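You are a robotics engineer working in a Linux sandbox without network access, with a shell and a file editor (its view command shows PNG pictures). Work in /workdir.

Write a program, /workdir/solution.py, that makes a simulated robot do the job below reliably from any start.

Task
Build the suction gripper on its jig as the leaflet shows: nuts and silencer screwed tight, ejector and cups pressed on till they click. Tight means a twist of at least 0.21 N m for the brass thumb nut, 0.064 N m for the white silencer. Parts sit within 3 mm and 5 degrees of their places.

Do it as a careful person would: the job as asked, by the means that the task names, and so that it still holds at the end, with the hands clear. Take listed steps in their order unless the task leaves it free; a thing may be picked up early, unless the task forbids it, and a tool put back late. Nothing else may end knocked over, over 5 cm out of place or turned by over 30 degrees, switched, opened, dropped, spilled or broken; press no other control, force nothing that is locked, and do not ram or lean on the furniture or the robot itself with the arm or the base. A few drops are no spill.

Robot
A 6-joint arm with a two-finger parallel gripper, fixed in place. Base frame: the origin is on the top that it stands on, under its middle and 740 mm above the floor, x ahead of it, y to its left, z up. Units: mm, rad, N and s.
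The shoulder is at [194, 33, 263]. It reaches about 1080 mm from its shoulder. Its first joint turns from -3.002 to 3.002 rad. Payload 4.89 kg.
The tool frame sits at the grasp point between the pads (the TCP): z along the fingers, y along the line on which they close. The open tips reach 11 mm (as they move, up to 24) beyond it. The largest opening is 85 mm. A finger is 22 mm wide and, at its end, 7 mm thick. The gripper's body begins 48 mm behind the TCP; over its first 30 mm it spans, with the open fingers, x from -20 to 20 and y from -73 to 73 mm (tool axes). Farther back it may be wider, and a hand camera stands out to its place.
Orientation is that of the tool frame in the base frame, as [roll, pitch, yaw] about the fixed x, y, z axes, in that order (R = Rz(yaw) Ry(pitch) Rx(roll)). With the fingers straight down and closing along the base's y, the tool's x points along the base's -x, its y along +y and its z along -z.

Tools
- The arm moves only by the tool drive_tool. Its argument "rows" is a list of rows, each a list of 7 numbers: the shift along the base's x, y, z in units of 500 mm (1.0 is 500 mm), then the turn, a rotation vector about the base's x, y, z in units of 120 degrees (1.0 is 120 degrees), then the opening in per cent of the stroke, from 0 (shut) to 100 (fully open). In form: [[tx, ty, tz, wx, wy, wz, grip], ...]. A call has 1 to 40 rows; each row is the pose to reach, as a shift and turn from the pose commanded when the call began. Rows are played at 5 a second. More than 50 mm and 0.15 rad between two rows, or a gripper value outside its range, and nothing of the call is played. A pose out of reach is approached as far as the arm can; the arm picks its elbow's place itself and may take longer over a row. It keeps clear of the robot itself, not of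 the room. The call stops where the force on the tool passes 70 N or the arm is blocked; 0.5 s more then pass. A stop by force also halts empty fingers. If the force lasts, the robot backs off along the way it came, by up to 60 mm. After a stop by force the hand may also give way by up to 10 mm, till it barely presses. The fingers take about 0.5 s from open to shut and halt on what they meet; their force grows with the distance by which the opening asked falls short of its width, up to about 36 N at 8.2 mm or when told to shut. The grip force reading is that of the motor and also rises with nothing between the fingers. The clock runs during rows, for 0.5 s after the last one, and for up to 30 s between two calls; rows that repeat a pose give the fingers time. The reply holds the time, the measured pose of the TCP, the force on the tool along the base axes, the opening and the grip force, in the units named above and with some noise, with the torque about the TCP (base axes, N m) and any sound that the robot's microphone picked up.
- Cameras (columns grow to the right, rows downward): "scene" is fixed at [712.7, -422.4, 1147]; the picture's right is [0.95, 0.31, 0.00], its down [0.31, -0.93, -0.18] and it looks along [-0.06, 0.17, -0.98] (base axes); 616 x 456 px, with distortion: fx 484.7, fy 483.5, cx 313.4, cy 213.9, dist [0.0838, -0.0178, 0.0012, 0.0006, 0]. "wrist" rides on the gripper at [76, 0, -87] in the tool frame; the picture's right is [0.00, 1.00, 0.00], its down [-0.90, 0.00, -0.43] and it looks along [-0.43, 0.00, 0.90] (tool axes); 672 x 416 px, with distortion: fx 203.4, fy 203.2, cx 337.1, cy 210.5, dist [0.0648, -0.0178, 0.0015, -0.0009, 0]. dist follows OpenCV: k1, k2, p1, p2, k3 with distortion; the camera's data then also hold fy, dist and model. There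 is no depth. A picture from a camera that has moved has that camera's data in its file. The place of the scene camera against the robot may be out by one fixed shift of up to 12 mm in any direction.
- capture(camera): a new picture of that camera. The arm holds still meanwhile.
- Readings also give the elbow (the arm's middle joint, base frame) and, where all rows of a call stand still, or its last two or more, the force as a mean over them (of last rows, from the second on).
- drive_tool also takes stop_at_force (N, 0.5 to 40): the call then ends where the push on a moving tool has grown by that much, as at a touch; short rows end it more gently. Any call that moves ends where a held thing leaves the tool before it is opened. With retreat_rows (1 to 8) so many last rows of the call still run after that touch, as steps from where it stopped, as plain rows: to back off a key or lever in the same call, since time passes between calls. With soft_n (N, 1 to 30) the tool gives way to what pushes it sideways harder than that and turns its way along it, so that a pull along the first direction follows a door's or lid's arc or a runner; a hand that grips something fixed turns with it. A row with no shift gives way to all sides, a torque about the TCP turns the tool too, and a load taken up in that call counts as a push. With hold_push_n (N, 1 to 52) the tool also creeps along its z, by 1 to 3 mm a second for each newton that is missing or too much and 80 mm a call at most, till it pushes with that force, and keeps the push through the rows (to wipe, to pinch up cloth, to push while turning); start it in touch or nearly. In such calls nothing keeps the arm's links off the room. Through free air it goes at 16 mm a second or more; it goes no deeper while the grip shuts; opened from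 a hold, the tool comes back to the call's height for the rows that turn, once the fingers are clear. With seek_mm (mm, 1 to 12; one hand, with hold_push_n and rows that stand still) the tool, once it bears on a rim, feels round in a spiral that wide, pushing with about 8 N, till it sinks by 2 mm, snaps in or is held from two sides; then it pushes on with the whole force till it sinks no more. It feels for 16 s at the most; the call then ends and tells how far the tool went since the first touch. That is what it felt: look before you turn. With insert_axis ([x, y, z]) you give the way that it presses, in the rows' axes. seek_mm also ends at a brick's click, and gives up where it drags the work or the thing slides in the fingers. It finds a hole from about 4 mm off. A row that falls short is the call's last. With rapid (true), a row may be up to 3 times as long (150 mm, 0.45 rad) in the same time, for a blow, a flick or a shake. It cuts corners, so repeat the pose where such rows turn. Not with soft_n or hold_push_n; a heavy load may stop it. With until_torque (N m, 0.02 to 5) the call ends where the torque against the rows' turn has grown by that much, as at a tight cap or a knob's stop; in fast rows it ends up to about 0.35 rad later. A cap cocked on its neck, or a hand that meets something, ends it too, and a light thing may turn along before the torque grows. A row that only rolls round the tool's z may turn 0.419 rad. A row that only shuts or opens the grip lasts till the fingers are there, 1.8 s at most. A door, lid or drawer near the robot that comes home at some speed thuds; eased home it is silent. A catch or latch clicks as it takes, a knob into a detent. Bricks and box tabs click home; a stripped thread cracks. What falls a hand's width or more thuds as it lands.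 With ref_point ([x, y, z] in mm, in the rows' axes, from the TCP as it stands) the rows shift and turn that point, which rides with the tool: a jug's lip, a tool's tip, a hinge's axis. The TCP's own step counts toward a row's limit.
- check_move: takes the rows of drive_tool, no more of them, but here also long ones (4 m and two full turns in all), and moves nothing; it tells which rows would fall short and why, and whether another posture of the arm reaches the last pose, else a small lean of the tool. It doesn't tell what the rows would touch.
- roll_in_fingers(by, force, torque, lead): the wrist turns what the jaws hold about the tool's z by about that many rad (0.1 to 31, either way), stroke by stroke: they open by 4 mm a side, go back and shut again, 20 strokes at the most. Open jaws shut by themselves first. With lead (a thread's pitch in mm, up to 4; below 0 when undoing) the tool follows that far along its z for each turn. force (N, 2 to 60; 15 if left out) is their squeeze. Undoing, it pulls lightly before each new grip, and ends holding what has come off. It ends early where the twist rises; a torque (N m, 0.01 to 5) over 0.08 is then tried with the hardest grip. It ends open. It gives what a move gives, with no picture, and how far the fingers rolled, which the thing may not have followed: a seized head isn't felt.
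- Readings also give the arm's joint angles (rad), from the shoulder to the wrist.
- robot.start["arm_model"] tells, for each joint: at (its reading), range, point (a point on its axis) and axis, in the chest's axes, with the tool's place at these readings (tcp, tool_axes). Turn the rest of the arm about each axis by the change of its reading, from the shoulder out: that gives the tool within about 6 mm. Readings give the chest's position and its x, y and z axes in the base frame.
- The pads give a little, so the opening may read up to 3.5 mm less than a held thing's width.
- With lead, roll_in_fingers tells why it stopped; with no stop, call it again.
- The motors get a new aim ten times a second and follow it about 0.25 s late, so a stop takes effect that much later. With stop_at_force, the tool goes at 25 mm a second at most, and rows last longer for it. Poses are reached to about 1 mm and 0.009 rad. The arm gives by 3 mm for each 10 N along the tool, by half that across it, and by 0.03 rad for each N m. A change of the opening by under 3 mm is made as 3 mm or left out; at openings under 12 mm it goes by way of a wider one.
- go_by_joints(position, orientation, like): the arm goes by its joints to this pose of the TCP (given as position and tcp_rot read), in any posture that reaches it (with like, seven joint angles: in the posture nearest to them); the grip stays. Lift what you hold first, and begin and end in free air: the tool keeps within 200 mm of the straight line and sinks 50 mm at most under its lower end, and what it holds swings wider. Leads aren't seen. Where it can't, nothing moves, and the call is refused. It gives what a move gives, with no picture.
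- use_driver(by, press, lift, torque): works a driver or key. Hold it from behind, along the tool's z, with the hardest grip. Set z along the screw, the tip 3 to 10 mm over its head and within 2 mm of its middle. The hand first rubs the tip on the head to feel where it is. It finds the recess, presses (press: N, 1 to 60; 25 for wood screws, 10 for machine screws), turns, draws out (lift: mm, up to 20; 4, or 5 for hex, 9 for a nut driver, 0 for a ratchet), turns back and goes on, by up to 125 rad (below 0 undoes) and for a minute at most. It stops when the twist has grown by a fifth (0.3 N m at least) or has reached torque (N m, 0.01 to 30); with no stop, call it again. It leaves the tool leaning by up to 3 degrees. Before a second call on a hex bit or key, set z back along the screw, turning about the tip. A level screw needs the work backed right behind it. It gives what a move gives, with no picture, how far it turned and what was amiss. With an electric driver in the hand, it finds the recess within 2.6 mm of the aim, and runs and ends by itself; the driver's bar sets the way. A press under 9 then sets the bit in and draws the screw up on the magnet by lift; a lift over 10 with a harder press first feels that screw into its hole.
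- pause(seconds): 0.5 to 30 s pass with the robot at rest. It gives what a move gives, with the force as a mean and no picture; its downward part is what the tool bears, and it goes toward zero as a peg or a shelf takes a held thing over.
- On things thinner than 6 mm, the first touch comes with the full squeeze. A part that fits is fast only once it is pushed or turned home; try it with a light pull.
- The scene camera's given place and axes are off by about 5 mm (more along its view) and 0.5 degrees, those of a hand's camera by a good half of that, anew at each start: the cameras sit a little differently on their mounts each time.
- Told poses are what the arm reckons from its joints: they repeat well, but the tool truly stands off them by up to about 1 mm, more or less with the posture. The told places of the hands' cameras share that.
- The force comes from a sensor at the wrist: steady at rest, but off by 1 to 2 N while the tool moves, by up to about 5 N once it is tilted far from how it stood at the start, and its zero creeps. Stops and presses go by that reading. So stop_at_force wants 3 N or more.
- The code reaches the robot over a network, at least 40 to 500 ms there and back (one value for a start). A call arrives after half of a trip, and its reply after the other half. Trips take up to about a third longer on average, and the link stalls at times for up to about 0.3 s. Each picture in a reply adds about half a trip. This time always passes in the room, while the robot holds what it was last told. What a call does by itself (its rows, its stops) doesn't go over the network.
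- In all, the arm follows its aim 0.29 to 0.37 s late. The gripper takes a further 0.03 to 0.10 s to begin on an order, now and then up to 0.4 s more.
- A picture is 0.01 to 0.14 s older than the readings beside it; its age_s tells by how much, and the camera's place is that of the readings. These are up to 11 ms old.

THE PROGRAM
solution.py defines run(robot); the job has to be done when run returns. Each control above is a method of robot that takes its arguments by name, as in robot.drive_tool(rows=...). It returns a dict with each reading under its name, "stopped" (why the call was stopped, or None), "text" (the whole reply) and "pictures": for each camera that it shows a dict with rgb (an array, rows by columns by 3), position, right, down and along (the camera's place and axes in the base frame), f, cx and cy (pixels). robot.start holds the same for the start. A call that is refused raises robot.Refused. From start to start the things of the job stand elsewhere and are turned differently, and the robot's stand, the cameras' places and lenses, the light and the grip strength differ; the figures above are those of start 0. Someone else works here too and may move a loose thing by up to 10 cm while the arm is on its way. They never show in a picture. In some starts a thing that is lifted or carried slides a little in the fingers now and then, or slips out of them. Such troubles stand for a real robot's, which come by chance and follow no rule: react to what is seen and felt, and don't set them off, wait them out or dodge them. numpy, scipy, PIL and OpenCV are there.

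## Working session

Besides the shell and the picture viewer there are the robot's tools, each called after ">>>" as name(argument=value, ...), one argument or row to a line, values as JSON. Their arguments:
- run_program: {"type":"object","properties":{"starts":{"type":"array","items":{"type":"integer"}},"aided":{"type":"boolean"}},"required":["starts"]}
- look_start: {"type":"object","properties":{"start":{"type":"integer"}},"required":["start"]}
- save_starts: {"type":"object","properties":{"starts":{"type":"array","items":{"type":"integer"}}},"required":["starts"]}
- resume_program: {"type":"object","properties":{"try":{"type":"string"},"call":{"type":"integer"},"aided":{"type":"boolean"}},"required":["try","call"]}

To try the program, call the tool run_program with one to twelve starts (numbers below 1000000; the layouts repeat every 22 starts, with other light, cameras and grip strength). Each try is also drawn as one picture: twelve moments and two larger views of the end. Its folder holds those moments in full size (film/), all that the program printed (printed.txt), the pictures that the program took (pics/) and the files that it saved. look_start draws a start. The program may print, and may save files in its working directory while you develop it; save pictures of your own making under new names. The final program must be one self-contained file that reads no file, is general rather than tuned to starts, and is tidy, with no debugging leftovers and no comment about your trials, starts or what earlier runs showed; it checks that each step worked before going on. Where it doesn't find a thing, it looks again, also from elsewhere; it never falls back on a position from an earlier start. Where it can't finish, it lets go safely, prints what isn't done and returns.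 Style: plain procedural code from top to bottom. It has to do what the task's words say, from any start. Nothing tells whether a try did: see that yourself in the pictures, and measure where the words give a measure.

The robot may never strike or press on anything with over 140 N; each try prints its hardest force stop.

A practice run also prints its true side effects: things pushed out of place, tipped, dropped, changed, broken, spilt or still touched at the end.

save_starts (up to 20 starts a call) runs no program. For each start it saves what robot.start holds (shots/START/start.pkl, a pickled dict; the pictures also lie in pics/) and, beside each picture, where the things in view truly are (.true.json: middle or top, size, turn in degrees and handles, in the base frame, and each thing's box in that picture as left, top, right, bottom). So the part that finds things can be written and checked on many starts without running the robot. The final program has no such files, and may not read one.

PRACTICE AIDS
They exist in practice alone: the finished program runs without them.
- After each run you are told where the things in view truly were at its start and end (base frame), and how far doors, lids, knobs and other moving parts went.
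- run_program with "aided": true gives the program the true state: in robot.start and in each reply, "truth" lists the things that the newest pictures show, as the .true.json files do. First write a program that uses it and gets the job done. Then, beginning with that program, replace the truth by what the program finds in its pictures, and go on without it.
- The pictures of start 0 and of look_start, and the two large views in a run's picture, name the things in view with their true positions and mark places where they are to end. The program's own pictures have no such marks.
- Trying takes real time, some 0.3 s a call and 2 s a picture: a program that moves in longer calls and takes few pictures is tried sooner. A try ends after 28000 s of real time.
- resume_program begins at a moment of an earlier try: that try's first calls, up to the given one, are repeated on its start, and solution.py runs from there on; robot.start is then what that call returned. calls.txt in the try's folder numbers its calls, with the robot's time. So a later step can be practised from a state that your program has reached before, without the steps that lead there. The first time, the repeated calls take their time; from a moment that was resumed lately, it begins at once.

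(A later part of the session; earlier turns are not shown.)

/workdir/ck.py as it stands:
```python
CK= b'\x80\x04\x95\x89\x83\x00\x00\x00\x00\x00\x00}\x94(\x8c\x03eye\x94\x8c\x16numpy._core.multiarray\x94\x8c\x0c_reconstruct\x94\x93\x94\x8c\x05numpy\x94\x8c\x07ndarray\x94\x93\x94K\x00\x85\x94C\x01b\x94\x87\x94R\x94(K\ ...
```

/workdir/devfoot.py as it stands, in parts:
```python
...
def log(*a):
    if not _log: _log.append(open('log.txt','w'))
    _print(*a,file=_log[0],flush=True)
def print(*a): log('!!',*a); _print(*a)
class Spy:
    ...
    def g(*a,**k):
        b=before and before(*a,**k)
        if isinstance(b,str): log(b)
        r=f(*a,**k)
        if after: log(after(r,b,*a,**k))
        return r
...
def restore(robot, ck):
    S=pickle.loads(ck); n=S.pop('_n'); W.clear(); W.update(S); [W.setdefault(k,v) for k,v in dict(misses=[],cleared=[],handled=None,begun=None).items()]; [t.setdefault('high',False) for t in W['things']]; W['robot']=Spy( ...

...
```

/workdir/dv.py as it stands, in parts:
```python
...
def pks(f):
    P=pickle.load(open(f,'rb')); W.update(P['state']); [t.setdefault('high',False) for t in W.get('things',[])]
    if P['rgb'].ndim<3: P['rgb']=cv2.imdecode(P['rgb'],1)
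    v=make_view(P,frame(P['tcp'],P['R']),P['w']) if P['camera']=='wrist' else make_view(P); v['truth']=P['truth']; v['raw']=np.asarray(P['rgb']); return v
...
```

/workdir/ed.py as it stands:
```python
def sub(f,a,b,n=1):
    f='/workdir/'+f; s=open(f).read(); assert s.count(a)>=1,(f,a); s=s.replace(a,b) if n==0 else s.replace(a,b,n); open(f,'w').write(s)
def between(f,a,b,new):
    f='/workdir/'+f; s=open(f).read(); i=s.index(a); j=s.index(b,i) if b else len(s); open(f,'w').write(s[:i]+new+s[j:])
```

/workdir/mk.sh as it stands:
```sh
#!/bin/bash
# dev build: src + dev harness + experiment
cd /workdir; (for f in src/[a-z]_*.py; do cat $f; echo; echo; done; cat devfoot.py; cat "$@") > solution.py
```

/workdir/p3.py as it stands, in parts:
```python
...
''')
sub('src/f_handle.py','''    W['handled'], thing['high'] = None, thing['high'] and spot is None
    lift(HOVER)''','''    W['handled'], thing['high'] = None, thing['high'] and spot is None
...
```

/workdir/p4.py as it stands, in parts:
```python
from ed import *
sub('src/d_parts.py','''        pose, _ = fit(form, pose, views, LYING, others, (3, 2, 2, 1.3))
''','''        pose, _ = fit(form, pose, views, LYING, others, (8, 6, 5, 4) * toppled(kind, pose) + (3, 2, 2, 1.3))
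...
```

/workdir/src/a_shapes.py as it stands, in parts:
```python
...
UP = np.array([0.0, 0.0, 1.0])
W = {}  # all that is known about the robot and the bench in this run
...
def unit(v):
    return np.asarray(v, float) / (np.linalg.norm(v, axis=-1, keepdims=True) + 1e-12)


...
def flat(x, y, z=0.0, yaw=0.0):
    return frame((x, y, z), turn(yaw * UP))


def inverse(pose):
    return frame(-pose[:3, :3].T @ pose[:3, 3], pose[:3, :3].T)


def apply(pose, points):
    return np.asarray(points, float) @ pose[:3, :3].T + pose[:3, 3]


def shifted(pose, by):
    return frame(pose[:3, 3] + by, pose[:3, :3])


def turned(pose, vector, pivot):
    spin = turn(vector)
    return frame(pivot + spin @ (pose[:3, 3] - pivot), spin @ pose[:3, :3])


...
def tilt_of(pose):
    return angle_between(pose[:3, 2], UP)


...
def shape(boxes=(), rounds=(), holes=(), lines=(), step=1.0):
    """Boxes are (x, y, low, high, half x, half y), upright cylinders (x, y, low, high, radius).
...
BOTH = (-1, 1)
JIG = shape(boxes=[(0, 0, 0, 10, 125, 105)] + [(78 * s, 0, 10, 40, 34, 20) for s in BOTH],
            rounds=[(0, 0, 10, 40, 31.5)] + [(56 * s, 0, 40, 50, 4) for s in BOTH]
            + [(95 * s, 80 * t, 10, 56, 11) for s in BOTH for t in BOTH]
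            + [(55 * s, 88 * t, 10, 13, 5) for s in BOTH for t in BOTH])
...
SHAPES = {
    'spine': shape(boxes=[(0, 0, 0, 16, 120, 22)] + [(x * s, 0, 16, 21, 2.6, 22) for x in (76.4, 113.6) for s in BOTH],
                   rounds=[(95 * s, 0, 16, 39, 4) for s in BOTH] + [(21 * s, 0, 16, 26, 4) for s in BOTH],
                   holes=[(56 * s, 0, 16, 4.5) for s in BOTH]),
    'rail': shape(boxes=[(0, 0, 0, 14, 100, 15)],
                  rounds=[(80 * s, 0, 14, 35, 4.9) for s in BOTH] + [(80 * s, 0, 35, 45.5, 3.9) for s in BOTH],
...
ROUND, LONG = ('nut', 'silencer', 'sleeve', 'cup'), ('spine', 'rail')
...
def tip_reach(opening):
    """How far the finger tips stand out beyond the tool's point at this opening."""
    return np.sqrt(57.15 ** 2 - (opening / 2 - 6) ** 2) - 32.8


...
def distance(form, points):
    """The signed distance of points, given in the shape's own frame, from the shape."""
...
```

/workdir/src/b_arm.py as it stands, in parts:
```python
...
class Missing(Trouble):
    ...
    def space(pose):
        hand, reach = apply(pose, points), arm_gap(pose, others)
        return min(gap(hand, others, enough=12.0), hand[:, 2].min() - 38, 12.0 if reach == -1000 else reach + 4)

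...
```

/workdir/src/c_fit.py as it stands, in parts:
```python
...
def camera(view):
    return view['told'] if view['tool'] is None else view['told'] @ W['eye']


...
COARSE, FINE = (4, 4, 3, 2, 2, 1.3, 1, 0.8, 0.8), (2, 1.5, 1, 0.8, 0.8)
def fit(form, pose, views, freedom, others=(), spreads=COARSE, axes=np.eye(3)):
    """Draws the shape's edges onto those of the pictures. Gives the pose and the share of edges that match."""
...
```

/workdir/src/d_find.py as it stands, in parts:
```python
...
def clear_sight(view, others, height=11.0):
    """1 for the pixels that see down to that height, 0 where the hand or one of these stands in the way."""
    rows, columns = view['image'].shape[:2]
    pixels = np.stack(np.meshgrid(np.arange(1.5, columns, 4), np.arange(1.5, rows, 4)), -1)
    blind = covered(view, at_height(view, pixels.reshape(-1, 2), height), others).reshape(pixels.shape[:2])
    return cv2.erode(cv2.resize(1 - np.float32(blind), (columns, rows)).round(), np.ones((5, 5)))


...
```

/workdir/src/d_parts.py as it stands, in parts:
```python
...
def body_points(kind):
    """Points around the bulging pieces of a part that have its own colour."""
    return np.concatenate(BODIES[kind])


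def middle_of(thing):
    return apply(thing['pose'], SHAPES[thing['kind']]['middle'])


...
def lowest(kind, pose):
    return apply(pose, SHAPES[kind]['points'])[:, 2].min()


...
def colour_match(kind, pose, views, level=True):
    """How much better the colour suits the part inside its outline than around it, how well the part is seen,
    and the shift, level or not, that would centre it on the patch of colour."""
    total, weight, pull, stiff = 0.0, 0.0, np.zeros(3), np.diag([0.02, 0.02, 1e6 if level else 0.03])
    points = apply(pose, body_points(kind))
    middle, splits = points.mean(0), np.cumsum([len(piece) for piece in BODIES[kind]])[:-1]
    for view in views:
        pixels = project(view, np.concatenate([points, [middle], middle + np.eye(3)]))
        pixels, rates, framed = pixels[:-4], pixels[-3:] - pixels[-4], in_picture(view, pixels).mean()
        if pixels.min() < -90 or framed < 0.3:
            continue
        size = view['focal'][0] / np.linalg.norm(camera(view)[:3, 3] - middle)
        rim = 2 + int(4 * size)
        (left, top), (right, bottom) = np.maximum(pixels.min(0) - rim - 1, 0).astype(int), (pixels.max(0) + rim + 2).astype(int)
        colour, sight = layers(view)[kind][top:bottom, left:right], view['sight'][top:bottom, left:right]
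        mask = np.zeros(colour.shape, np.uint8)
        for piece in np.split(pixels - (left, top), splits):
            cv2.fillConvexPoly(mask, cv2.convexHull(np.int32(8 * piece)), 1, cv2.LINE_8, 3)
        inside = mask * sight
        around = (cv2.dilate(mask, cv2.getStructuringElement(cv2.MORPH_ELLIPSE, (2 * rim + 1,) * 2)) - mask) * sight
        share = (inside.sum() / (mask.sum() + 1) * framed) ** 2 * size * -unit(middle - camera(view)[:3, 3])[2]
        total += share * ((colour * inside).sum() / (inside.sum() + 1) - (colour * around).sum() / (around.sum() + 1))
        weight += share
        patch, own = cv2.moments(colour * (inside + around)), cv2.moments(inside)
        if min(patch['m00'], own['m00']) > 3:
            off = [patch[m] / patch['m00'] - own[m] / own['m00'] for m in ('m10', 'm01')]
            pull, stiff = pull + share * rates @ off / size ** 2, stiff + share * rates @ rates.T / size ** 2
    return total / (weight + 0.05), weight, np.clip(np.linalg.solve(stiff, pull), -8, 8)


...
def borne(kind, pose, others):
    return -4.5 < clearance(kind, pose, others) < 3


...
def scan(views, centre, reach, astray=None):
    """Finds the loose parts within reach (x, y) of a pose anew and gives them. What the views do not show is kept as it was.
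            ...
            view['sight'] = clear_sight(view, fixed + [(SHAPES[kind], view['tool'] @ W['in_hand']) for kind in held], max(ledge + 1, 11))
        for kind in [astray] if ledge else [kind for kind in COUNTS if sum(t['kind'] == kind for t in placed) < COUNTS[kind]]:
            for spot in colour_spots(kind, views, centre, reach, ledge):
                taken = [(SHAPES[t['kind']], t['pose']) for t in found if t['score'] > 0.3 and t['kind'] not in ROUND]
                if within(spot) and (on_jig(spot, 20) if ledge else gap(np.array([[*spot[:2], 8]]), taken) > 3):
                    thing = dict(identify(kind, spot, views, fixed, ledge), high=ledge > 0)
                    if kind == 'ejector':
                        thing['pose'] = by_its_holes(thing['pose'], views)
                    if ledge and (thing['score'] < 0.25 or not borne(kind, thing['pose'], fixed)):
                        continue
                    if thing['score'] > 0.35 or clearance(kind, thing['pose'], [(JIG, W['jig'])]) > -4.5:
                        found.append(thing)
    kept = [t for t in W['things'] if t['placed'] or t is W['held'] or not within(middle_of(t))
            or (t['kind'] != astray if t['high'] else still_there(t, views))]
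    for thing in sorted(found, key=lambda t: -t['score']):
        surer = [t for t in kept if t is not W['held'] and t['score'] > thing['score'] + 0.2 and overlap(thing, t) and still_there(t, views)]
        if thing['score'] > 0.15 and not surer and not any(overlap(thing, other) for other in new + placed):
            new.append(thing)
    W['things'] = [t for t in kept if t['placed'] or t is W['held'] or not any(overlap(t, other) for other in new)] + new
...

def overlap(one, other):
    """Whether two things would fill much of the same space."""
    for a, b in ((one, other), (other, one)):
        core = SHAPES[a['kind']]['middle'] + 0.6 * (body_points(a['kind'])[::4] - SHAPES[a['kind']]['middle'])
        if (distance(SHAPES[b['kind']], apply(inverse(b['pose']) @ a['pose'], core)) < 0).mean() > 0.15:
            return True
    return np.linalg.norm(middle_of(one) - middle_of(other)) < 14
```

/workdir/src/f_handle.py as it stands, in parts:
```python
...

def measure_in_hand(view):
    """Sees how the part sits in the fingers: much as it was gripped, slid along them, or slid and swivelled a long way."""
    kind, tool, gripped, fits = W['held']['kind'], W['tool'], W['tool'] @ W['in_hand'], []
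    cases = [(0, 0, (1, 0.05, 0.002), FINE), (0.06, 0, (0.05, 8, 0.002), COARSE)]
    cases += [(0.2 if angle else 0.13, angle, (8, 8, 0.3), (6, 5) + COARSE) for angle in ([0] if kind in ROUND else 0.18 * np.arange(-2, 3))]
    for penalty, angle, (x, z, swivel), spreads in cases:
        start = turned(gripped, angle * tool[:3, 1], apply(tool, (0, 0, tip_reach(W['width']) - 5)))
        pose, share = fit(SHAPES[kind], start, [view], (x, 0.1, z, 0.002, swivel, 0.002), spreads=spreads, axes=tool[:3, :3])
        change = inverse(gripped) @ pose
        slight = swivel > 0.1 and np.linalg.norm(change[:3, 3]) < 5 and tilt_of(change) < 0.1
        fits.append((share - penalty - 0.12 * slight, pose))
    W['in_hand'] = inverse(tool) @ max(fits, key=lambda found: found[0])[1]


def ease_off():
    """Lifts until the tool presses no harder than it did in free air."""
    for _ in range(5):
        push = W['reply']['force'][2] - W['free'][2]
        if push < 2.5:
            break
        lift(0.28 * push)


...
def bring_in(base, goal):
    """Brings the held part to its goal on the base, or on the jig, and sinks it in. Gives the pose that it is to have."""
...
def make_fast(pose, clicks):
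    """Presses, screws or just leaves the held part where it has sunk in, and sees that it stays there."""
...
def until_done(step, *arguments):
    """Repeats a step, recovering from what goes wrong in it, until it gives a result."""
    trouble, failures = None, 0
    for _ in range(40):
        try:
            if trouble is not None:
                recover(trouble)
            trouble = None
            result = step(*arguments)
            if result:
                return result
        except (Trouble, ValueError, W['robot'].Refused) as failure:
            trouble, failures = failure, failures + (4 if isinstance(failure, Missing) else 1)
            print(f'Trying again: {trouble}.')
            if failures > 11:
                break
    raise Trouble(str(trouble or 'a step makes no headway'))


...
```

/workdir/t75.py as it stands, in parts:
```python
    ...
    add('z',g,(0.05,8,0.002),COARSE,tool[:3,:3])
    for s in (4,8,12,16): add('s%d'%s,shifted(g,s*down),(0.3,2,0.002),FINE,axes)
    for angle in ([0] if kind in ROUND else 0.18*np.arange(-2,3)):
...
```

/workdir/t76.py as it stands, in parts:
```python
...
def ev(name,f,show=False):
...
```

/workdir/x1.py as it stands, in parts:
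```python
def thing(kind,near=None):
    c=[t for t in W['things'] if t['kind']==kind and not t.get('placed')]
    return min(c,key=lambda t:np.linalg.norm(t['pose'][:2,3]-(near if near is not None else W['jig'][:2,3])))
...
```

```bash
cd /workdir && sed -i "s/    for s in (4,8,12,16): add('s%d'%s,shifted(g,s\*down),(0.3,2,0.002),FINE,axes)/    for s in (-4,0,4,8,12,16,20): add('s%d'%s,shifted(g,s*down),(0.3,2,0.002),FINE,axes)\n    for s in (0,5,10,15): add('b%d'%s,shifted(g,s*down),(0.05,8,0.002),COARSE,axes)/" t75.py && export PYTHONHASHSEED=0 OMP_NUM_THREADS=1; (timeout 550 python3 t75.py 0 &) ; timeout 550 python3 t75.py 1; sleep 12; cat > t77.py <<'E'
from t76 import *
def new(lam,ps,tags,pf):
    def f(r):
        def sc(c):
            t=c['tag']
            if t not in tags+['keep','free','swiv']: return -9
            pen={'keep':0,'free':pf if r['kind']=='cup' else .13,'swiv':.2}.get(t,ps)
            return c['share']+lam*np.clip(c['col'],0,1)*(c['wt']>0.1)-pen-0.12*(t in('free','swiv') and np.linalg.norm(c['mv'])<5 and c['tilt']<.1)
        return max(r['C'],key=sc)
    return f
F={'s':['s%d'%s for s in (-4,0,4,8,12,16)],'s+':['s%d'%s for s in (4,8,12,16)],'zs':['z']+['s%d'%s for s in (4,8,12,16)],'b':['b0','b5','b10','b15']}
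for n,tags in F.items():
  for lam in (0.5,0.8):
    for pf in (.13,.2): ev(f'{n} {lam} {pf}',new(lam,.07,tags,pf))
ev('x',new(.5,.07,F['s'],.2),True)
E
python3 t77.py | sed 's/| spine[^|]*//'
```

```text
s 0.5 0.13 | rail 61 0.31 0/0 | nut 58 0.46 0/0 | ejector 29 1.03 1/0 | silencer 123 1.31 7/2 | sleeve 102 0.60 1/0 | cup 357 1.03 8/5
s 0.5 0.2 | rail 61 0.31 0/0 | nut 58 0.46 0/0 | ejector 29 1.03 1/0 | silencer 123 1.31 7/2 | sleeve 102 0.60 1/0 | cup 357 0.94 7/3
s 0.8 0.13 | rail 61 0.31 0/0 | nut 58 0.43 0/0 | ejector 29 1.03 1/0 | silencer 123 1.30 6/2 | sleeve 102 0.60 1/0 | cup 357 1.10 9/6
s 0.8 0.2 | rail 61 0.31 0/0 | nut 58 0.43 0/0 | ejector 29 1.03 1/0 | silencer 123 1.30 6/2 | sleeve 102 0.60 1/0 | cup 357 1.02 8/4
s+ 0.5 0.13 | rail 61 0.31 0/0 | nut 58 0.46 0/0 | ejector 29 1.03 1/0 | silencer 123 1.29 7/2 | sleeve 102 0.62 1/0 | cup 357 1.07 9/5
s+ 0.5 0.2 | rail 61 0.31 0/0 | nut 58 0.46 0/0 | ejector 29 1.03 1/0 | silencer 123 1.29 7/2 | sleeve 102 0.62 1/0 | cup 357 0.98 8/3
s+ 0.8 0.13 | rail 61 0.31 0/0 | nut 58 0.46 0/0 | ejector 29 1.03 1/0 | silencer 123 1.28 6/2 | sleeve 102 0.62 1/0 | cup 357 1.14 10/6
s+ 0.8 0.2 | rail 61 0.31 0/0 | nut 58 0.46 0/0 | ejector 29 1.03 1/0 | silencer 123 1.28 6/2 | sleeve 102 0.62 1/0 | cup 357 1.06 9/4
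zs 0.5 0.13 | rail 61 0.31 0/0 | nut 58 0.43 0/0 | ejector 29 1.02 1/0 | silencer 123 1.31 7/2 | sleeve 102 0.61 1/0 | cup 357 1.05 7/5
zs 0.5 0.2 | rail 61 0.31 0/0 | nut 58 0.43 0/0 | ejector 29 1.02 1/0 | silencer 123 1.31 7/2 | sleeve 102 0.61 1/0 | cup 357 0.95 5/3
zs 0.8 0.13 | rail 61 0.31 0/0 | nut 58 0.43 0/0 | ejector 29 1.03 1/0 | silencer 123 1.31 7/2 | sleeve 102 0.61 1/0 | cup 357 1.12 8/6
zs 0.8 0.2 | rail 61 0.31 0/0 | nut 58 0.43 0/0 | ejector 29 1.03 1/0 | silencer 123 1.31 7/2 | sleeve 102 0.61 1/0 | cup 357 1.04 7/4
b 0.5 0.13 | rail 61 0.32 0/0 | nut 58 0.44 0/0 | ejector 29 1.29 2/0 | silencer 123 1.25 6/2 | sleeve 102 0.61 2/0 | cup 357 1.06 7/5
b 0.5 0.2 | rail 61 0.32 0/0 | nut 58 0.44 0/0 | ejector 29 1.29 2/0 | silencer 123 1.25 6/2 | sleeve 102 0.61 2/0 | cup 357 0.97 5/3
b 0.8 0.13 | rail 61 0.32 0/0 | nut 58 0.44 0/0 | ejector 29 1.29 2/0 | silencer 123 1.26 6/2 | sleeve 102 0.61 2/0 | cup 357 1.12 8/6
b 0.8 0.2 | rail 61 0.32 0/0 | nut 58 0.44 0/0 | ejector 29 1.29 2/0 | silencer 123 1.26 6/2 | sleeve 102 0.61 2/0 | cup 357 1.04 6/4
    035_start115/v0235.pkl spine feel true 12.2 lean 0 swiv drop 25.6 [ 0.83  0.01 -0.67]
    041_start137/v0227.pkl spine rest true 0.7 lean 12 swiv drop 21.2 [-1.19 -0.14  0.08]
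    035_start115/v0242.pkl spine rest true 4.6 lean 0 swiv drop 20.1 [ 0.61  0.31 -0.14]
    041_start136/v0511.pkl spine rest true -6.6 lean 22 free drop 11.6 [-1.27 -0.03 -1.42]
    041_start139/v0625.pkl ejector rest true 2.1 lean 46 free drop 5.9 [-2.53 -0.04  0.08]
    046_start172/v0586.pkl silencer rest true 8.0 lean 44 keep drop 0.0 [-0.06  0.01  0.  ]
    036_start128/v0367.pkl silencer rest true 2.7 lean 56 free drop 6.8 [-4.16  0.12  5.92]
    042_start145/v0228.pkl silencer rest true -5.5 lean 39 keep drop 0.3 [-0.4   0.05  0.  ]
    046_start172/v0197.pkl sleeve rest true -0.4 lean 0 free drop 2.8 [-1.88  0.02  2.74]
    034_start104/v0262.pkl cup rest true -6.2 lean 0 keep drop -0.0 [ 0.39  0.   -0.  ]
    041_start133/v0946.pkl cup rest true 10.5 lean 15 s16 drop 16.1 [-4.41  0.01 15.49]
    042_start147/v0202.pkl cup rest true 0.2 lean 23 s4 drop 3.5 [-1.36 -0.    3.22]
    046_start157/v0399.pkl cup rest true 4.2 lean 23 keep drop 0.2 [0.6 0.  0. ]
    034_start93/v0149.pkl cup rest true 0.1 lean 23 s4 drop 3.2 [-1.36  0.    2.87]
    042_start152/v0315.pkl cup rest true 1.8 lean 8 free drop 8.8 [-7.47  0.    6.61]
x | rail 61 0.31 0/0 | nut 58 0.46 0/0 | ejector 29 1.03 1/0 | silencer 123 1.31 7/2 | sleeve 102 0.60 1/0 | cup 357 0.94 7/3
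```

```bash
cd /workdir && cat mkck.py mkck2.py x15.py ed.py | cut -c1-240; ls runs/046_start158/ck_* runs/046_start162/ck_* runs/046_start172/ck_* | sed 's/runs.046_start//' | tr '\n' ' '
```

```text
import sys
print('CK=',repr(open(f'runs/{sys.argv[1]}/ck_{sys.argv[2]}.pkl','rb').read()))
import sys,pickle
run,ck,v=sys.argv[1:4]
S=pickle.load(open(f'runs/{run}/ck_{ck}.pkl','rb')); P=pickle.load(open(f'runs/{run}/v{int(v):04d}.pkl','rb'))
S.update(P['state']); S['_n']=int(v); S['misses']=[]
print('CK=',repr(pickle.dumps(S)))
for t in S['things']: print('#',t['kind'],t['pose'][:3,3].round(),round(t['score'],2),t['placed'],file=sys.stderr)
def plant(kind,x,y):
    th=locate(kind); pick(th,*best_grip(th,True)); goal=W['jig']@flat(x,y,10); best=None
    for rise in range(2,90,4):
        for yaw in np.arange(12)*np.pi/6:
            tool=goal@flat(0,0,rise,yaw)@inverse(W['in_hand'])
            if wrist_cost(tool)<1 and hand_gap(tool,W['width']+10,room())>2: best=tool; break
        if best is not None: break
    log('  plant',kind,rise); travel(shifted(best,HOVER*UP)); lift(-HOVER,10,stop_at_force=8); let_go(); lift(HOVER); W['handled']=None
    th['pose']=goal
def run(robot):
    try:
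        restore(robot,CK); W['aim']=W['tool']; W['grip']=W['opening']
        p=np.array([352.,-398,0]); scan(look_around(p,280,2),flat(*p[:2]),(150,150),'rail')
        spine=[t for t in W['things'] if t['placed'] and t['kind']=='spine'][0]
        rail=[t for t in W['things'] if t['placed'] and t['kind']=='rail'][0]
        side=-np.sign((inverse(spine['pose'])@rail['pose'])[0,3])
        until_done(mount,'rail',spine,flat(95*side,0,16,np.pi/2))
        plant('nut',-52,39)
        until_done(mount,'nut',spine,flat(95,0,30))
        plant('sleeve',50,-35)
        until_done(mount,'nut',spine,flat(-95,0,30))
    except BaseException: log(traceback.format_exc())
def sub(f,a,b,n=1):
    f='/workdir/'+f; s=open(f).read(); assert s.count(a)>=1,(f,a); s=s.replace(a,b) if n==0 else s.replace(a,b,n); open(f,'w').write(s)
def between(f,a,b,new):
    f='/workdir/'+f; s=open(f).read(); i=s.index(a); j=s.index(b,i) if b else len(s); open(f,'w').write(s[:i]+new+s[j:])
158/ck_1013.pkl 158/ck_178.pkl 158/ck_443.pkl 158/ck_476.pkl 158/ck_510.pkl 158/ck_545.pkl 158/ck_583.pkl 158/ck_619.pkl 158/ck_654.pkl 158/ck_698.pkl 158/ck_730.pkl 158/ck_766.pkl 158/ck_799.pkl 158/ck_831.pkl 158/ck_929.pkl 158/ck_975.pkl 162/ck_1019.pkl 162/ck_1053.pkl 162/ck_1088.pkl 162/ck_1123.pkl 162/ck_1214.pkl 162/ck_437.pkl 162/ck_470.pkl 162/ck_506.pkl 162/ck_626.pkl 162/ck_664.pkl 162/ck_702.pkl 162/ck_740.pkl 162/ck_89.pkl 162/ck_917.pkl 162/ck_951.pkl 162/ck_985.pkl 172/ck_87.pkl 
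```

```bash
cd /workdir && cat > e_tmp.py <<'E'
from ed import *
between('src/f_handle.py','def measure_in_hand(view):','def ease_off():','''def measure_in_hand(view):
    """Sees how the part sits in the fingers: much as it was gripped, slid down between them, or slid and swivelled a long way."""
    kind, tool, gripped, fits = W['held']['kind'], W['tool'], W['tool'] @ W['in_hand'], []
    across, view['sight'] = tool[:3, 1], clear_sight(view, [], lowest(kind, gripped) - 20)
    down = unit(across[2] * across - UP)
    axes = np.stack([np.cross(across, down), across, down], 1)
    cases = [(0, 0, 0, (1, 0.05, 0.002), FINE)] + [(0.07, slide, 0, (0.05, 8, 0.002), COARSE) for slide in (0, 5, 10, 15)]
    for angle in [0] if kind in ROUND else 0.18 * np.arange(-2, 3):
        cases.append((0.2 if angle or kind in ROUND else 0.13, 0, angle, (8, 8, 0.3), (6, 5) + COARSE))
    for penalty, slide, angle, (x, z, swivel), spreads in cases:
        start = shifted(turned(gripped, angle * across, apply(tool, (0, 0, tip_reach(W['width']) - 5))), slide * down)
        pose, share = fit(SHAPES[kind], start, [view], (x, 0.1, z, 0.002, swivel, 0.002), spreads=spreads, axes=axes)
        change = inverse(gripped) @ pose
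        slight = swivel > 0.1 and np.linalg.norm(change[:3, 3]) < 5 and tilt_of(change) < 0.1
        colour = 0 if kind in LONG else max(0, colour_match(kind, pose, [view])[0])
        fits.append((share + 0.5 * colour - penalty - 0.12 * slight, pose))
    W['in_hand'] = inverse(tool) @ max(fits, key=lambda found: found[0])[1]


''')
sub('src/d_parts.py',"* size * -unit(middle - camera(view)[:3, 3])[2]","* size * max(0, unit(camera(view)[:3, 3] - middle)[2])")
between('src/d_parts.py','def overlap(one, other):',None,'''def share_within(thing, form, pose):
    """The share of the thing's core that would lie inside this shape."""
    middle = SHAPES[thing['kind']]['middle']
    core = middle + 0.6 * (body_points(thing['kind'])[::4] - middle)
    return (distance(form, apply(inverse(pose) @ thing['pose'], core)) < 0).mean()


def overlap(one, other):
    """Whether two things would fill much of the same space."""
    share = max(share_within(a, SHAPES[b['kind']], b['pose']) for a, b in ((one, other), (other, one)))
    return share > 0.15 or np.linalg.norm(middle_of(one) - middle_of(other)) < 14
''')
sub('src/d_parts.py',"""                    if ledge and (thing['score'] < 0.25 or not borne(kind, thing['pose'], fixed)):
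                        continue
""","""                    if share_within(thing, JIG, W['jig']) > 0.4 or ledge and (thing['score'] < 0.25 or not borne(kind, thing['pose'], fixed)):
                        continue
""")
E
python3 e_tmp.py && cat > t78.py <<'E'
from dv import *
import itertools
# phantoms at the posts: rerun the scans of 172 that made them
for names,centre,reach in ((['0365','0371','0377'],(421,-35),(220,220)),(['0468','0474','0480'],(513,-8),(220,220)),(['0383','0389'],(454,-140),(70,70)),(['0597','0603'],(454,20),(70,70))):
    vs=[pks(f'runs/046_start172/v{n}.pkl') for n in names]; W['spots']=[]; W['held']=None
    W['things']=[t for t in W['things'] if t['kind']!='silencer']
    new=scan(vs,flat(*centre),reach,'silencer')
    print([(t['kind'],middle_of(t).round().tolist(),round(np.degrees(tilt_of(t['pose']))),round(t['score'],2),round(share_within(t,JIG,W['jig']),2)) for t in new if t['kind']=='silencer'])
E
python3 t78.py
```

```text
[('silencer', [529.0, -16.0, 21.0], 90, np.float64(0.32), np.float64(0.0))]
[('silencer', [540.0, -2.0, 21.0], 90, np.float64(0.4), np.float64(0.0))]
[]
[]
```

```bash
cd /workdir && cat > e_tmp.py <<'E'
from ed import *
sub('src/f_handle.py',"    for _ in range(40):\n        try:","    for _ in range(60):\n        try:")
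sub('src/f_handle.py',"(4 if isinstance(failure, Missing) else 1)","(7 if isinstance(failure, Missing) else 1)")
sub('src/f_handle.py',"if failures > 11:","if failures > 20:")
E
python3 e_tmp.py; cat > x16.py <<'E'
def run(robot):
    try:
        restore(robot,CK); W['aim']=W['tool']; W['grip']=0; W['width']=40; W['handled']=W['held']
        rails=[t for t in W['things'] if t['placed'] and t['kind']=='rail']
        base,goal=min(((r,r['pose']@flat(80*e,0,36)) for r in rails for e in BOTH),key=lambda g:np.linalg.norm(g[1][:2,3]-W['tool'][:2,3]))
        make_fast(bring_in(base,goal),W['heard'].count('snap'))
    except BaseException: log(traceback.format_exc())
E
python3 mkck2.py 046_start162 1123 1149 > ck.py 2>/dev/null; ./mk.sh ck.py x16.py
```

```text
(no output)
```

>>> resume_program(
  try="046_start162",
  call=1148,
)

```text
start 162: the program ran to its end; ended at 2046 s after 14 calls; force stops 0; side effects: none; picture: runs/047_start162/film.png
truly, at the start (base frame, mm): gripper spine middle [221.0, -404.0, 20.0], turned 2.0 degrees; black cup rail middle [265.0, -179.0, 23.0], turned -25.0 degrees; yellow buffer sleeve middle [678.0, -440.0, 19.0], turned 5.0 degrees; yellow buffer sleeve middle [805.0, -442.0, 19.0], turned 39.0 degrees; black cup rail middle [481.0, -424.0, 23.0], turned -112.0 degrees; yellow buffer sleeve middle [822.0, -314.0, 19.0], turned -100.0 degrees; yellow buffer sleeve middle [873.0, -339.0, 19.0], turned 20.0 degrees; brass thumb nut middle [940.0, -178.0, 8.0], turned -179.0 degrees; blue suction cup middle [850.0, -126.0, 17.0], turned 141.0 degrees; blue suction cup middle [740.0, -138.0, 17.0], turned -47.0 degrees; brass thumb nut middle [760.0, -297.0, 16.0], turned 165.0 degrees; blue suction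 cup middle [627.0, -132.0, 17.0], turned 156.0 degrees; blue suction cup middle [926.0, -360.0, 25.0], turned -14.0 degrees; red vacuum ejector middle [221.0, -334.0, 13.0], turned 160.0 degrees; white silencer middle [1007.0, -224.0, 11.0], turned 62.0 degrees; leaflet middle [487.0, 58.0, 133.0], turned -2.0 degrees
truly, at the end (base frame, mm): gripper spine middle [500.0, -260.0, 60.0], turned 0.0 degrees; black cup rail middle [595.0, -261.0, 79.0], turned -1.0 degrees; yellow buffer sleeve middle [596.0, -181.0, 81.0], turned 40.0 degrees; black cup rail middle [405.0, -260.0, 79.0], turned 180.0 degrees; yellow buffer sleeve middle [594.0, -340.0, 81.0], turned -115.0 degrees; yellow buffer sleeve middle [404.0, -339.0, 81.0], turned -23.0 degrees; brass thumb nut middle [595.0, -261.0, 78.0], turned -142.0 degrees; blue suction cup middle [594.0, -341.0, 109.0], turned -64.0 degrees; brass thumb nut middle [405.0, -259.0, 78.0], turned 128.0 degrees; blue suction cup middle [405.0, -340.0, 109.0], turned -7.0 degrees; blue suction cup middle [798.0, -19.0, 17.0], turned 16.0 degrees; red vacuum ejector middle [500.0, -260.0, 69.0], turned 180.0 degrees; white silencer middle [500.0, -260.0, 91.0], turned -142.0 degrees; parts board middle [803.0, -355.0, 10.0], turned -6.0 degrees; leaflet middle [548.0, 61.0, 133.0], turned -2.0 degrees
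```

```bash
cd /workdir; cut -c1-200 runs/047_start162/log.txt
```

```text
      #1151 drive 3  t2028.0 p[596.3, -341.7, 168.5] F[0.9, 0.6, -0.2] w26.8/29.6
      #1152 drive 1  t2028.9 p[596.2, -341.7, 168.5] F[0.9, 0.8, -0.4] w26.8/29.7
      #1153 capture
  in_hand moved [ 0.1  0.  15.2] [ 0.  0. -0.] 
  feel cup [ 594.9 -341.4  144.9] y150.2 ax[ 0. -0. -1.]
      #1154 drive 1 [6] t2030.4 p[597.9, -336.6, 161.4] F[0.2, -0.3, 0.4] w26.8/29.4
      #1155 drive 8 [3.5] t2032.5 p[597.8, -336.3, 155.2] F[1.2, -0.2, 1.2] w26.8/29.5 stopped in row 8: FORCE
      #1156 drive 13 [3.5] t2034.9 p[594.8, -341.6, 154.9] F[0.9, 0.7, 1.2] w26.8/29.8 stopped in row 9: FORCE
      #1157 drive 3 [10, 3.5] t2038.1 p[594.8, -341.8, 145.2] F[0.9, 0.4, 2.1] w39.2/32.9 the tool went since the first touch: [-0.2, -0.1, -9.1] stopped in row 3: it sank and bears again, or is held 
  in after 4 calls at [-0.1 -0.4  0.3]
      #1158 drive 14 [28] t2041.0 p[594.9, -341.6, 143.8] F[0.6, 0.9, 2.2] w39.2/33.2 heard: snap stopped in row 11: FORCE
      #1159 drive 1  t2041.9 p[594.8, -341.3, 144.0] F[0.6, 1.3, -1.5] w39.2/32.9
  let go cup [ 594.4 -341.    91.1] y-15.3 ax[-0. -0.  1.] tool ax [ 0. -0. -1.]
      #1160 drive 3  t2043.5 p[594.5, -342.1, 144.3] F[1.1, 0.6, 0.9] w50.0/0.0
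      #1161 drive 3  t2044.8 p[594.3, -341.8, 195.1] F[0.9, 0.0, 0.0] w50.0/0.0
      #1162 drive 1  t2045.7 p[594.3, -341.8, 194.9] F[0.9, -0.1, -0.2] w50.0/0.0
      #1163 capture
  colour cup 0.85 [ 594.8 -340.6   92. ] y-15.4 ax[-0.  0.  1.] 
```

```bash
cd /workdir && cat > t79.py <<'E'
import re,glob,collections
import numpy as np
tot=collections.Counter(); lost=collections.Counter()
for f in sorted(glob.glob('runs/04[126]*_start*/log.txt')+glob.glob('runs/03[56]*_start*/log.txt')):
    L=open(f).read().split('\n'); n=0; ev=[]
    for i,l in enumerate(L):
        m=re.match(r'  pick (\w+)\[.*?\] T(\d+).*tool.* ax\[(.*?)\]',l)
        if m: kind,T,ax=m[1],int(m[2]),np.array(m[3].split(),float); lean=round(np.degrees(np.arccos(min(1,-ax[2]))))
        m=re.match(r'  picked w([\d.]+)',l)
        if m: n+=1; at=i; key=(kind,'up' if T<7 else 'tilt','str' if lean<5 else 'lean'); tot[key]+=1
        if 'left the fingers' in l:
            calls=[x for x in L[at:i] if x.startswith('      #') and 'check' not in x]
            ev.append(f"{n}:{kind[:3]}T{T}L{lean}+{len(calls)}"); lost[key]+=1
    if ev: print(f[5:-8],n,*ev)
for k in sorted(tot): print(k,lost[k],tot[k],end=' | ')
E
python3 t79.py
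```

```text
035_start112 23 1:sleT0L11+1
035_start113 25 15:ejeT0L0+2
035_start114 26 6:silT90L34+6 11:raiT0L0+2
035_start116 24 3:sleT0L11+2
035_start117 24 4:cupT152L11+3
035_start120 23 11:ejeT0L23+2
036_start123 23 5:silT90L34+2
036_start126 36 13:ejeT0L0+1 26:ejeT90L0+1
036_start128 10 2:raiT0L0+2
041_start132 21 6:raiT0L11+2
041_start138 23 8:raiT0L0+7
042_start147 26 4:silT89L57+7 11:nutT0L0+1 12:nutT0L0+1 16:ejeT0L0+2
042_start151 27 14:ejeT0L0+1 16:ejeT90L23+2
042_start155 10 4:nutT0L0+1 10:raiT0L0+2
046_start157 22 7:raiT0L11+2
046_start158 22 19:cupT0L0+7
046_start160 23 15:sleT0L0+2
046_start162 25 1:nutT0L23+2 3:cupT61L0+2 10:raiT0L0+2
046_start170 24 7:raiT0L0+1 13:ejeT0L23+1 13:ejeT0L23+2
046_start172 9 7:silT90L34+2 8:silT90L46+1
046_start177 22 12:ejeT0L0+2
('cup', 'tilt', 'lean') 1 20 | ('cup', 'tilt', 'str') 1 5 | ('cup', 'up', 'lean') 0 37 | ('cup', 'up', 'str') 1 257 | ('ejector', 'tilt', 'lean') 1 6 | ('ejector', 'tilt', 'str') 1 12 | ('ejector', 'up', 'lean') 3 31 | ('ejector', 'up', 'str') 5 65 | ('nut', 'tilt', 'lean') 0 8 | ('nut', 'up', 'lean') 1 10 | ('nut', 'up', 'str') 3 131 | ('rail', 'tilt', 'lean') 0 1 | ('rail', 'up', 'lean') 2 42 | ('rail', 'up', 'str') 6 113 | ('silencer', 'tilt', 'lean') 5 66 | ('silencer', 'tilt', 'str') 0 10 | ('silencer', 'up', 'str') 0 50 | ('sleeve', 'tilt', 'lean') 0 14 | ('sleeve', 'tilt', 'str') 0 7 | ('sleeve', 'up', 'lean') 2 47 | ('sleeve', 'up', 'str') 1 228 | ('spine', 'up', 'lean') 0 3 | ('spine', 'up', 'str') 0 58 | 
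```

```bash
cd /workdir && for r in 046_start170 046_start177 042_start151 042_start147; do echo $r; grep -B6 -A2 'ejector has left' runs/$r/log.txt | grep -v capture | cut -c1-170; done | head -70
```

```text
046_start170
      #647 drive 1  t1186.3 p[97.4, -283.5, 43.6] F[0.2, 0.8, 0.9] w80.4/0.0
      #648 drive 1  t1187.2 p[97.2, -284.4, 43.5] F[0.7, 1.4, 1.0] w80.4/0.1
      #649 drive 4 [6] t1188.7 p[97.1, -284.4, 23.6] F[1.0, 1.7, 1.0] w80.4/0.1
      #650 drive 3  t1190.2 p[97.1, -284.6, 23.8] F[0.2, 1.1, 0.7] w68.1/41.5
  picked w68.1 in_hand [-4.5 -0.  23.7] y90.0 ax[ 0.38  0.   -0.92]
      #651 drive 3  t1191.7 p[97.1, -284.3, 73.0] F[0.1, 1.6, 0.3] w30.0/4.2 stopped in row 3: the held thing left the tool
!! Trying again: the ejector has left the fingers.
      #655 drive 4  t1194.2 p[151.5, -314.8, 73.6] F[0.6, 1.5, 0.5] w0.0/30.7
!! Trying again: the ejector has left the fingers.
      #656 drive 3  t1196.0 p[151.5, -314.5, 73.2] F[0.7, 1.6, 0.7] w74.4/0.1
      #660 drive 5  t1198.4 p[151.4, -270.0, 165.3] F[0.1, -0.8, -0.2] w85.2/0.0
046_start177
      #587 drive 1  t1013.5 p[479.7, -561.2, 50.1] F[-0.1, 0.2, 0.3] w42.5/0.1
      #588 drive 4 [6] t1015.0 p[479.9, -561.1, 30.9] F[0.4, 0.2, 0.2] w42.5/0.0
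      #589 drive 3  t1016.5 p[479.9, -561.1, 30.9] F[0.0, 0.4, 0.2] w30.0/30.3
  picked w30.0 in_hand [ 0.3  0.  31.4] y180.0 ax[ 0. -0. -1.]
      #590 drive 3  t1017.7 p[479.8, -560.9, 80.6] F[0.0, 0.1, -0.9] w30.0/30.0
      #592 drive 7  t1019.4 p[501.5, -408.0, 118.6] F[0.3, 0.1, 0.1] w0.0/20.7 stopped in row 5: the held thing left the tool
!! Trying again: the ejector has left the fingers.
      #593 drive 3  t1021.1 p[501.5, -407.9, 118.5] F[0.0, 0.2, 0.0] w36.0/0.1
      #594 drive 5  t1022.8 p[501.7, -407.7, 169.4] F[0.0, 0.5, -0.1] w36.0/0.0
042_start151
  colour ejector 0.92 [ 324.5 -103.8   -0.2] y51.7 ax[ 0. -0.  1.] 
      #716 drive 1  t1311.0 p[324.5, -103.5, 50.8] F[0.5, -0.5, 1.1] w42.4/0.3
      #717 drive 4 [6] t1312.6 p[324.2, -103.0, 30.1] F[0.4, 0.5, 0.7] w42.4/0.0
      #718 drive 3  t1314.3 p[324.2, -103.0, 30.3] F[0.7, 0.1, 0.3] w30.1/37.2
  picked w30.1 in_hand [ 0.5  0.  30.5] y180.0 ax[-0. -0. -1.]
      #719 drive 3  t1316.0 p[323.7, -103.6, 80.5] F[-0.5, 0.3, 0.3] w0.0/29.5 stopped in row 3: the held thing left the tool
!! Trying again: the ejector has left the fingers.
      #720 drive 3  t1317.7 p[323.6, -103.6, 80.5] F[-0.6, 0.2, 0.4] w36.0/0.1
      #724 drive 5  t1320.7 p[292.5, -135.2, 165.0] F[0.4, 0.0, 0.4] w85.1/0.2
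--
      #819 drive 1  t1412.4 p[374.5, -100.7, 47.7] F[-1.0, -1.6, 1.0] w80.3/0.1
      #820 drive 4 [6] t1414.0 p[374.8, -100.8, 27.4] F[-0.3, -0.5, 1.4] w80.3/0.1
      #821 drive 3  t1415.6 p[374.8, -100.7, 27.9] F[-0.7, -1.3, 0.7] w68.0/37.3
  picked w68.0 in_hand [-12.    0.   19.5] y90.0 ax[ 0.92 -0.   -0.39]
      #822 drive 3  t1417.1 p[374.6, -100.8, 77.6] F[-0.9, -1.4, -0.6] w68.0/37.3
      #825 drive 19  t1422.1 p[367.8, -111.2, 152.4] F[-1.4, 2.7, 0.1] w0.0/20.0 stopped in row 15: the held thing left the tool
!! Trying again: the ejector has left the fingers.
      #826 drive 3  t1424.1 p[367.9, -111.2, 152.3] F[-1.3, 2.5, 0.2] w74.4/0.0
      #830 drive 13  t1428.6 p[345.1, -72.7, 165.9] F[-0.9, -0.5, 0.4] w85.1/0.0
042_start147
      #765 drive 4 [6] t1426.8 p[21.5, 288.2, 30.6] F[0.2, 1.1, -0.3] w42.0/0.1
      #766 drive 3  t1428.8 p[21.4, 288.1, 30.6] F[-0.1, -1.1, 3.8] w30.0/33.7
  picked w30.0 in_hand [-0.3 -0.  31. ] y-180.0 ax[ 0.  0. -1.]
      #767 drive 3  t1430.5 p[21.4, 287.8, 80.3] F[0.7, 1.1, -2.1] w30.0/34.0
      #769 check 12 would fall short: row 2 (row 2: the arm would meet the robot's body; short by 4.0 mm and 0.0 rad; another posture of the arm reaches the last pose)
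      #771 drive 14  t1433.8 p[9.1, 381.2, 149.3] F[0.6, 0.5, -0.9] w0.0/25.1 stopped in row 4: the held thing left the tool
!! Trying again: the ejector has left the fingers.
      #772 drive 3  t1435.6 p[9.1, 381.3, 149.2] F[0.6, 0.5, -1.0] w35.9/0.0
      #776 drive 3  t1438.9 p[-2.8, 338.8, 165.2] F[1.0, 1.3, -1.2] w84.8/0.0
```

```bash
cd /workdir && ./mk.sh /dev/null && python3 -c "import ast;ast.parse(open('solution.py').read())"
```

```text
(no output)
```

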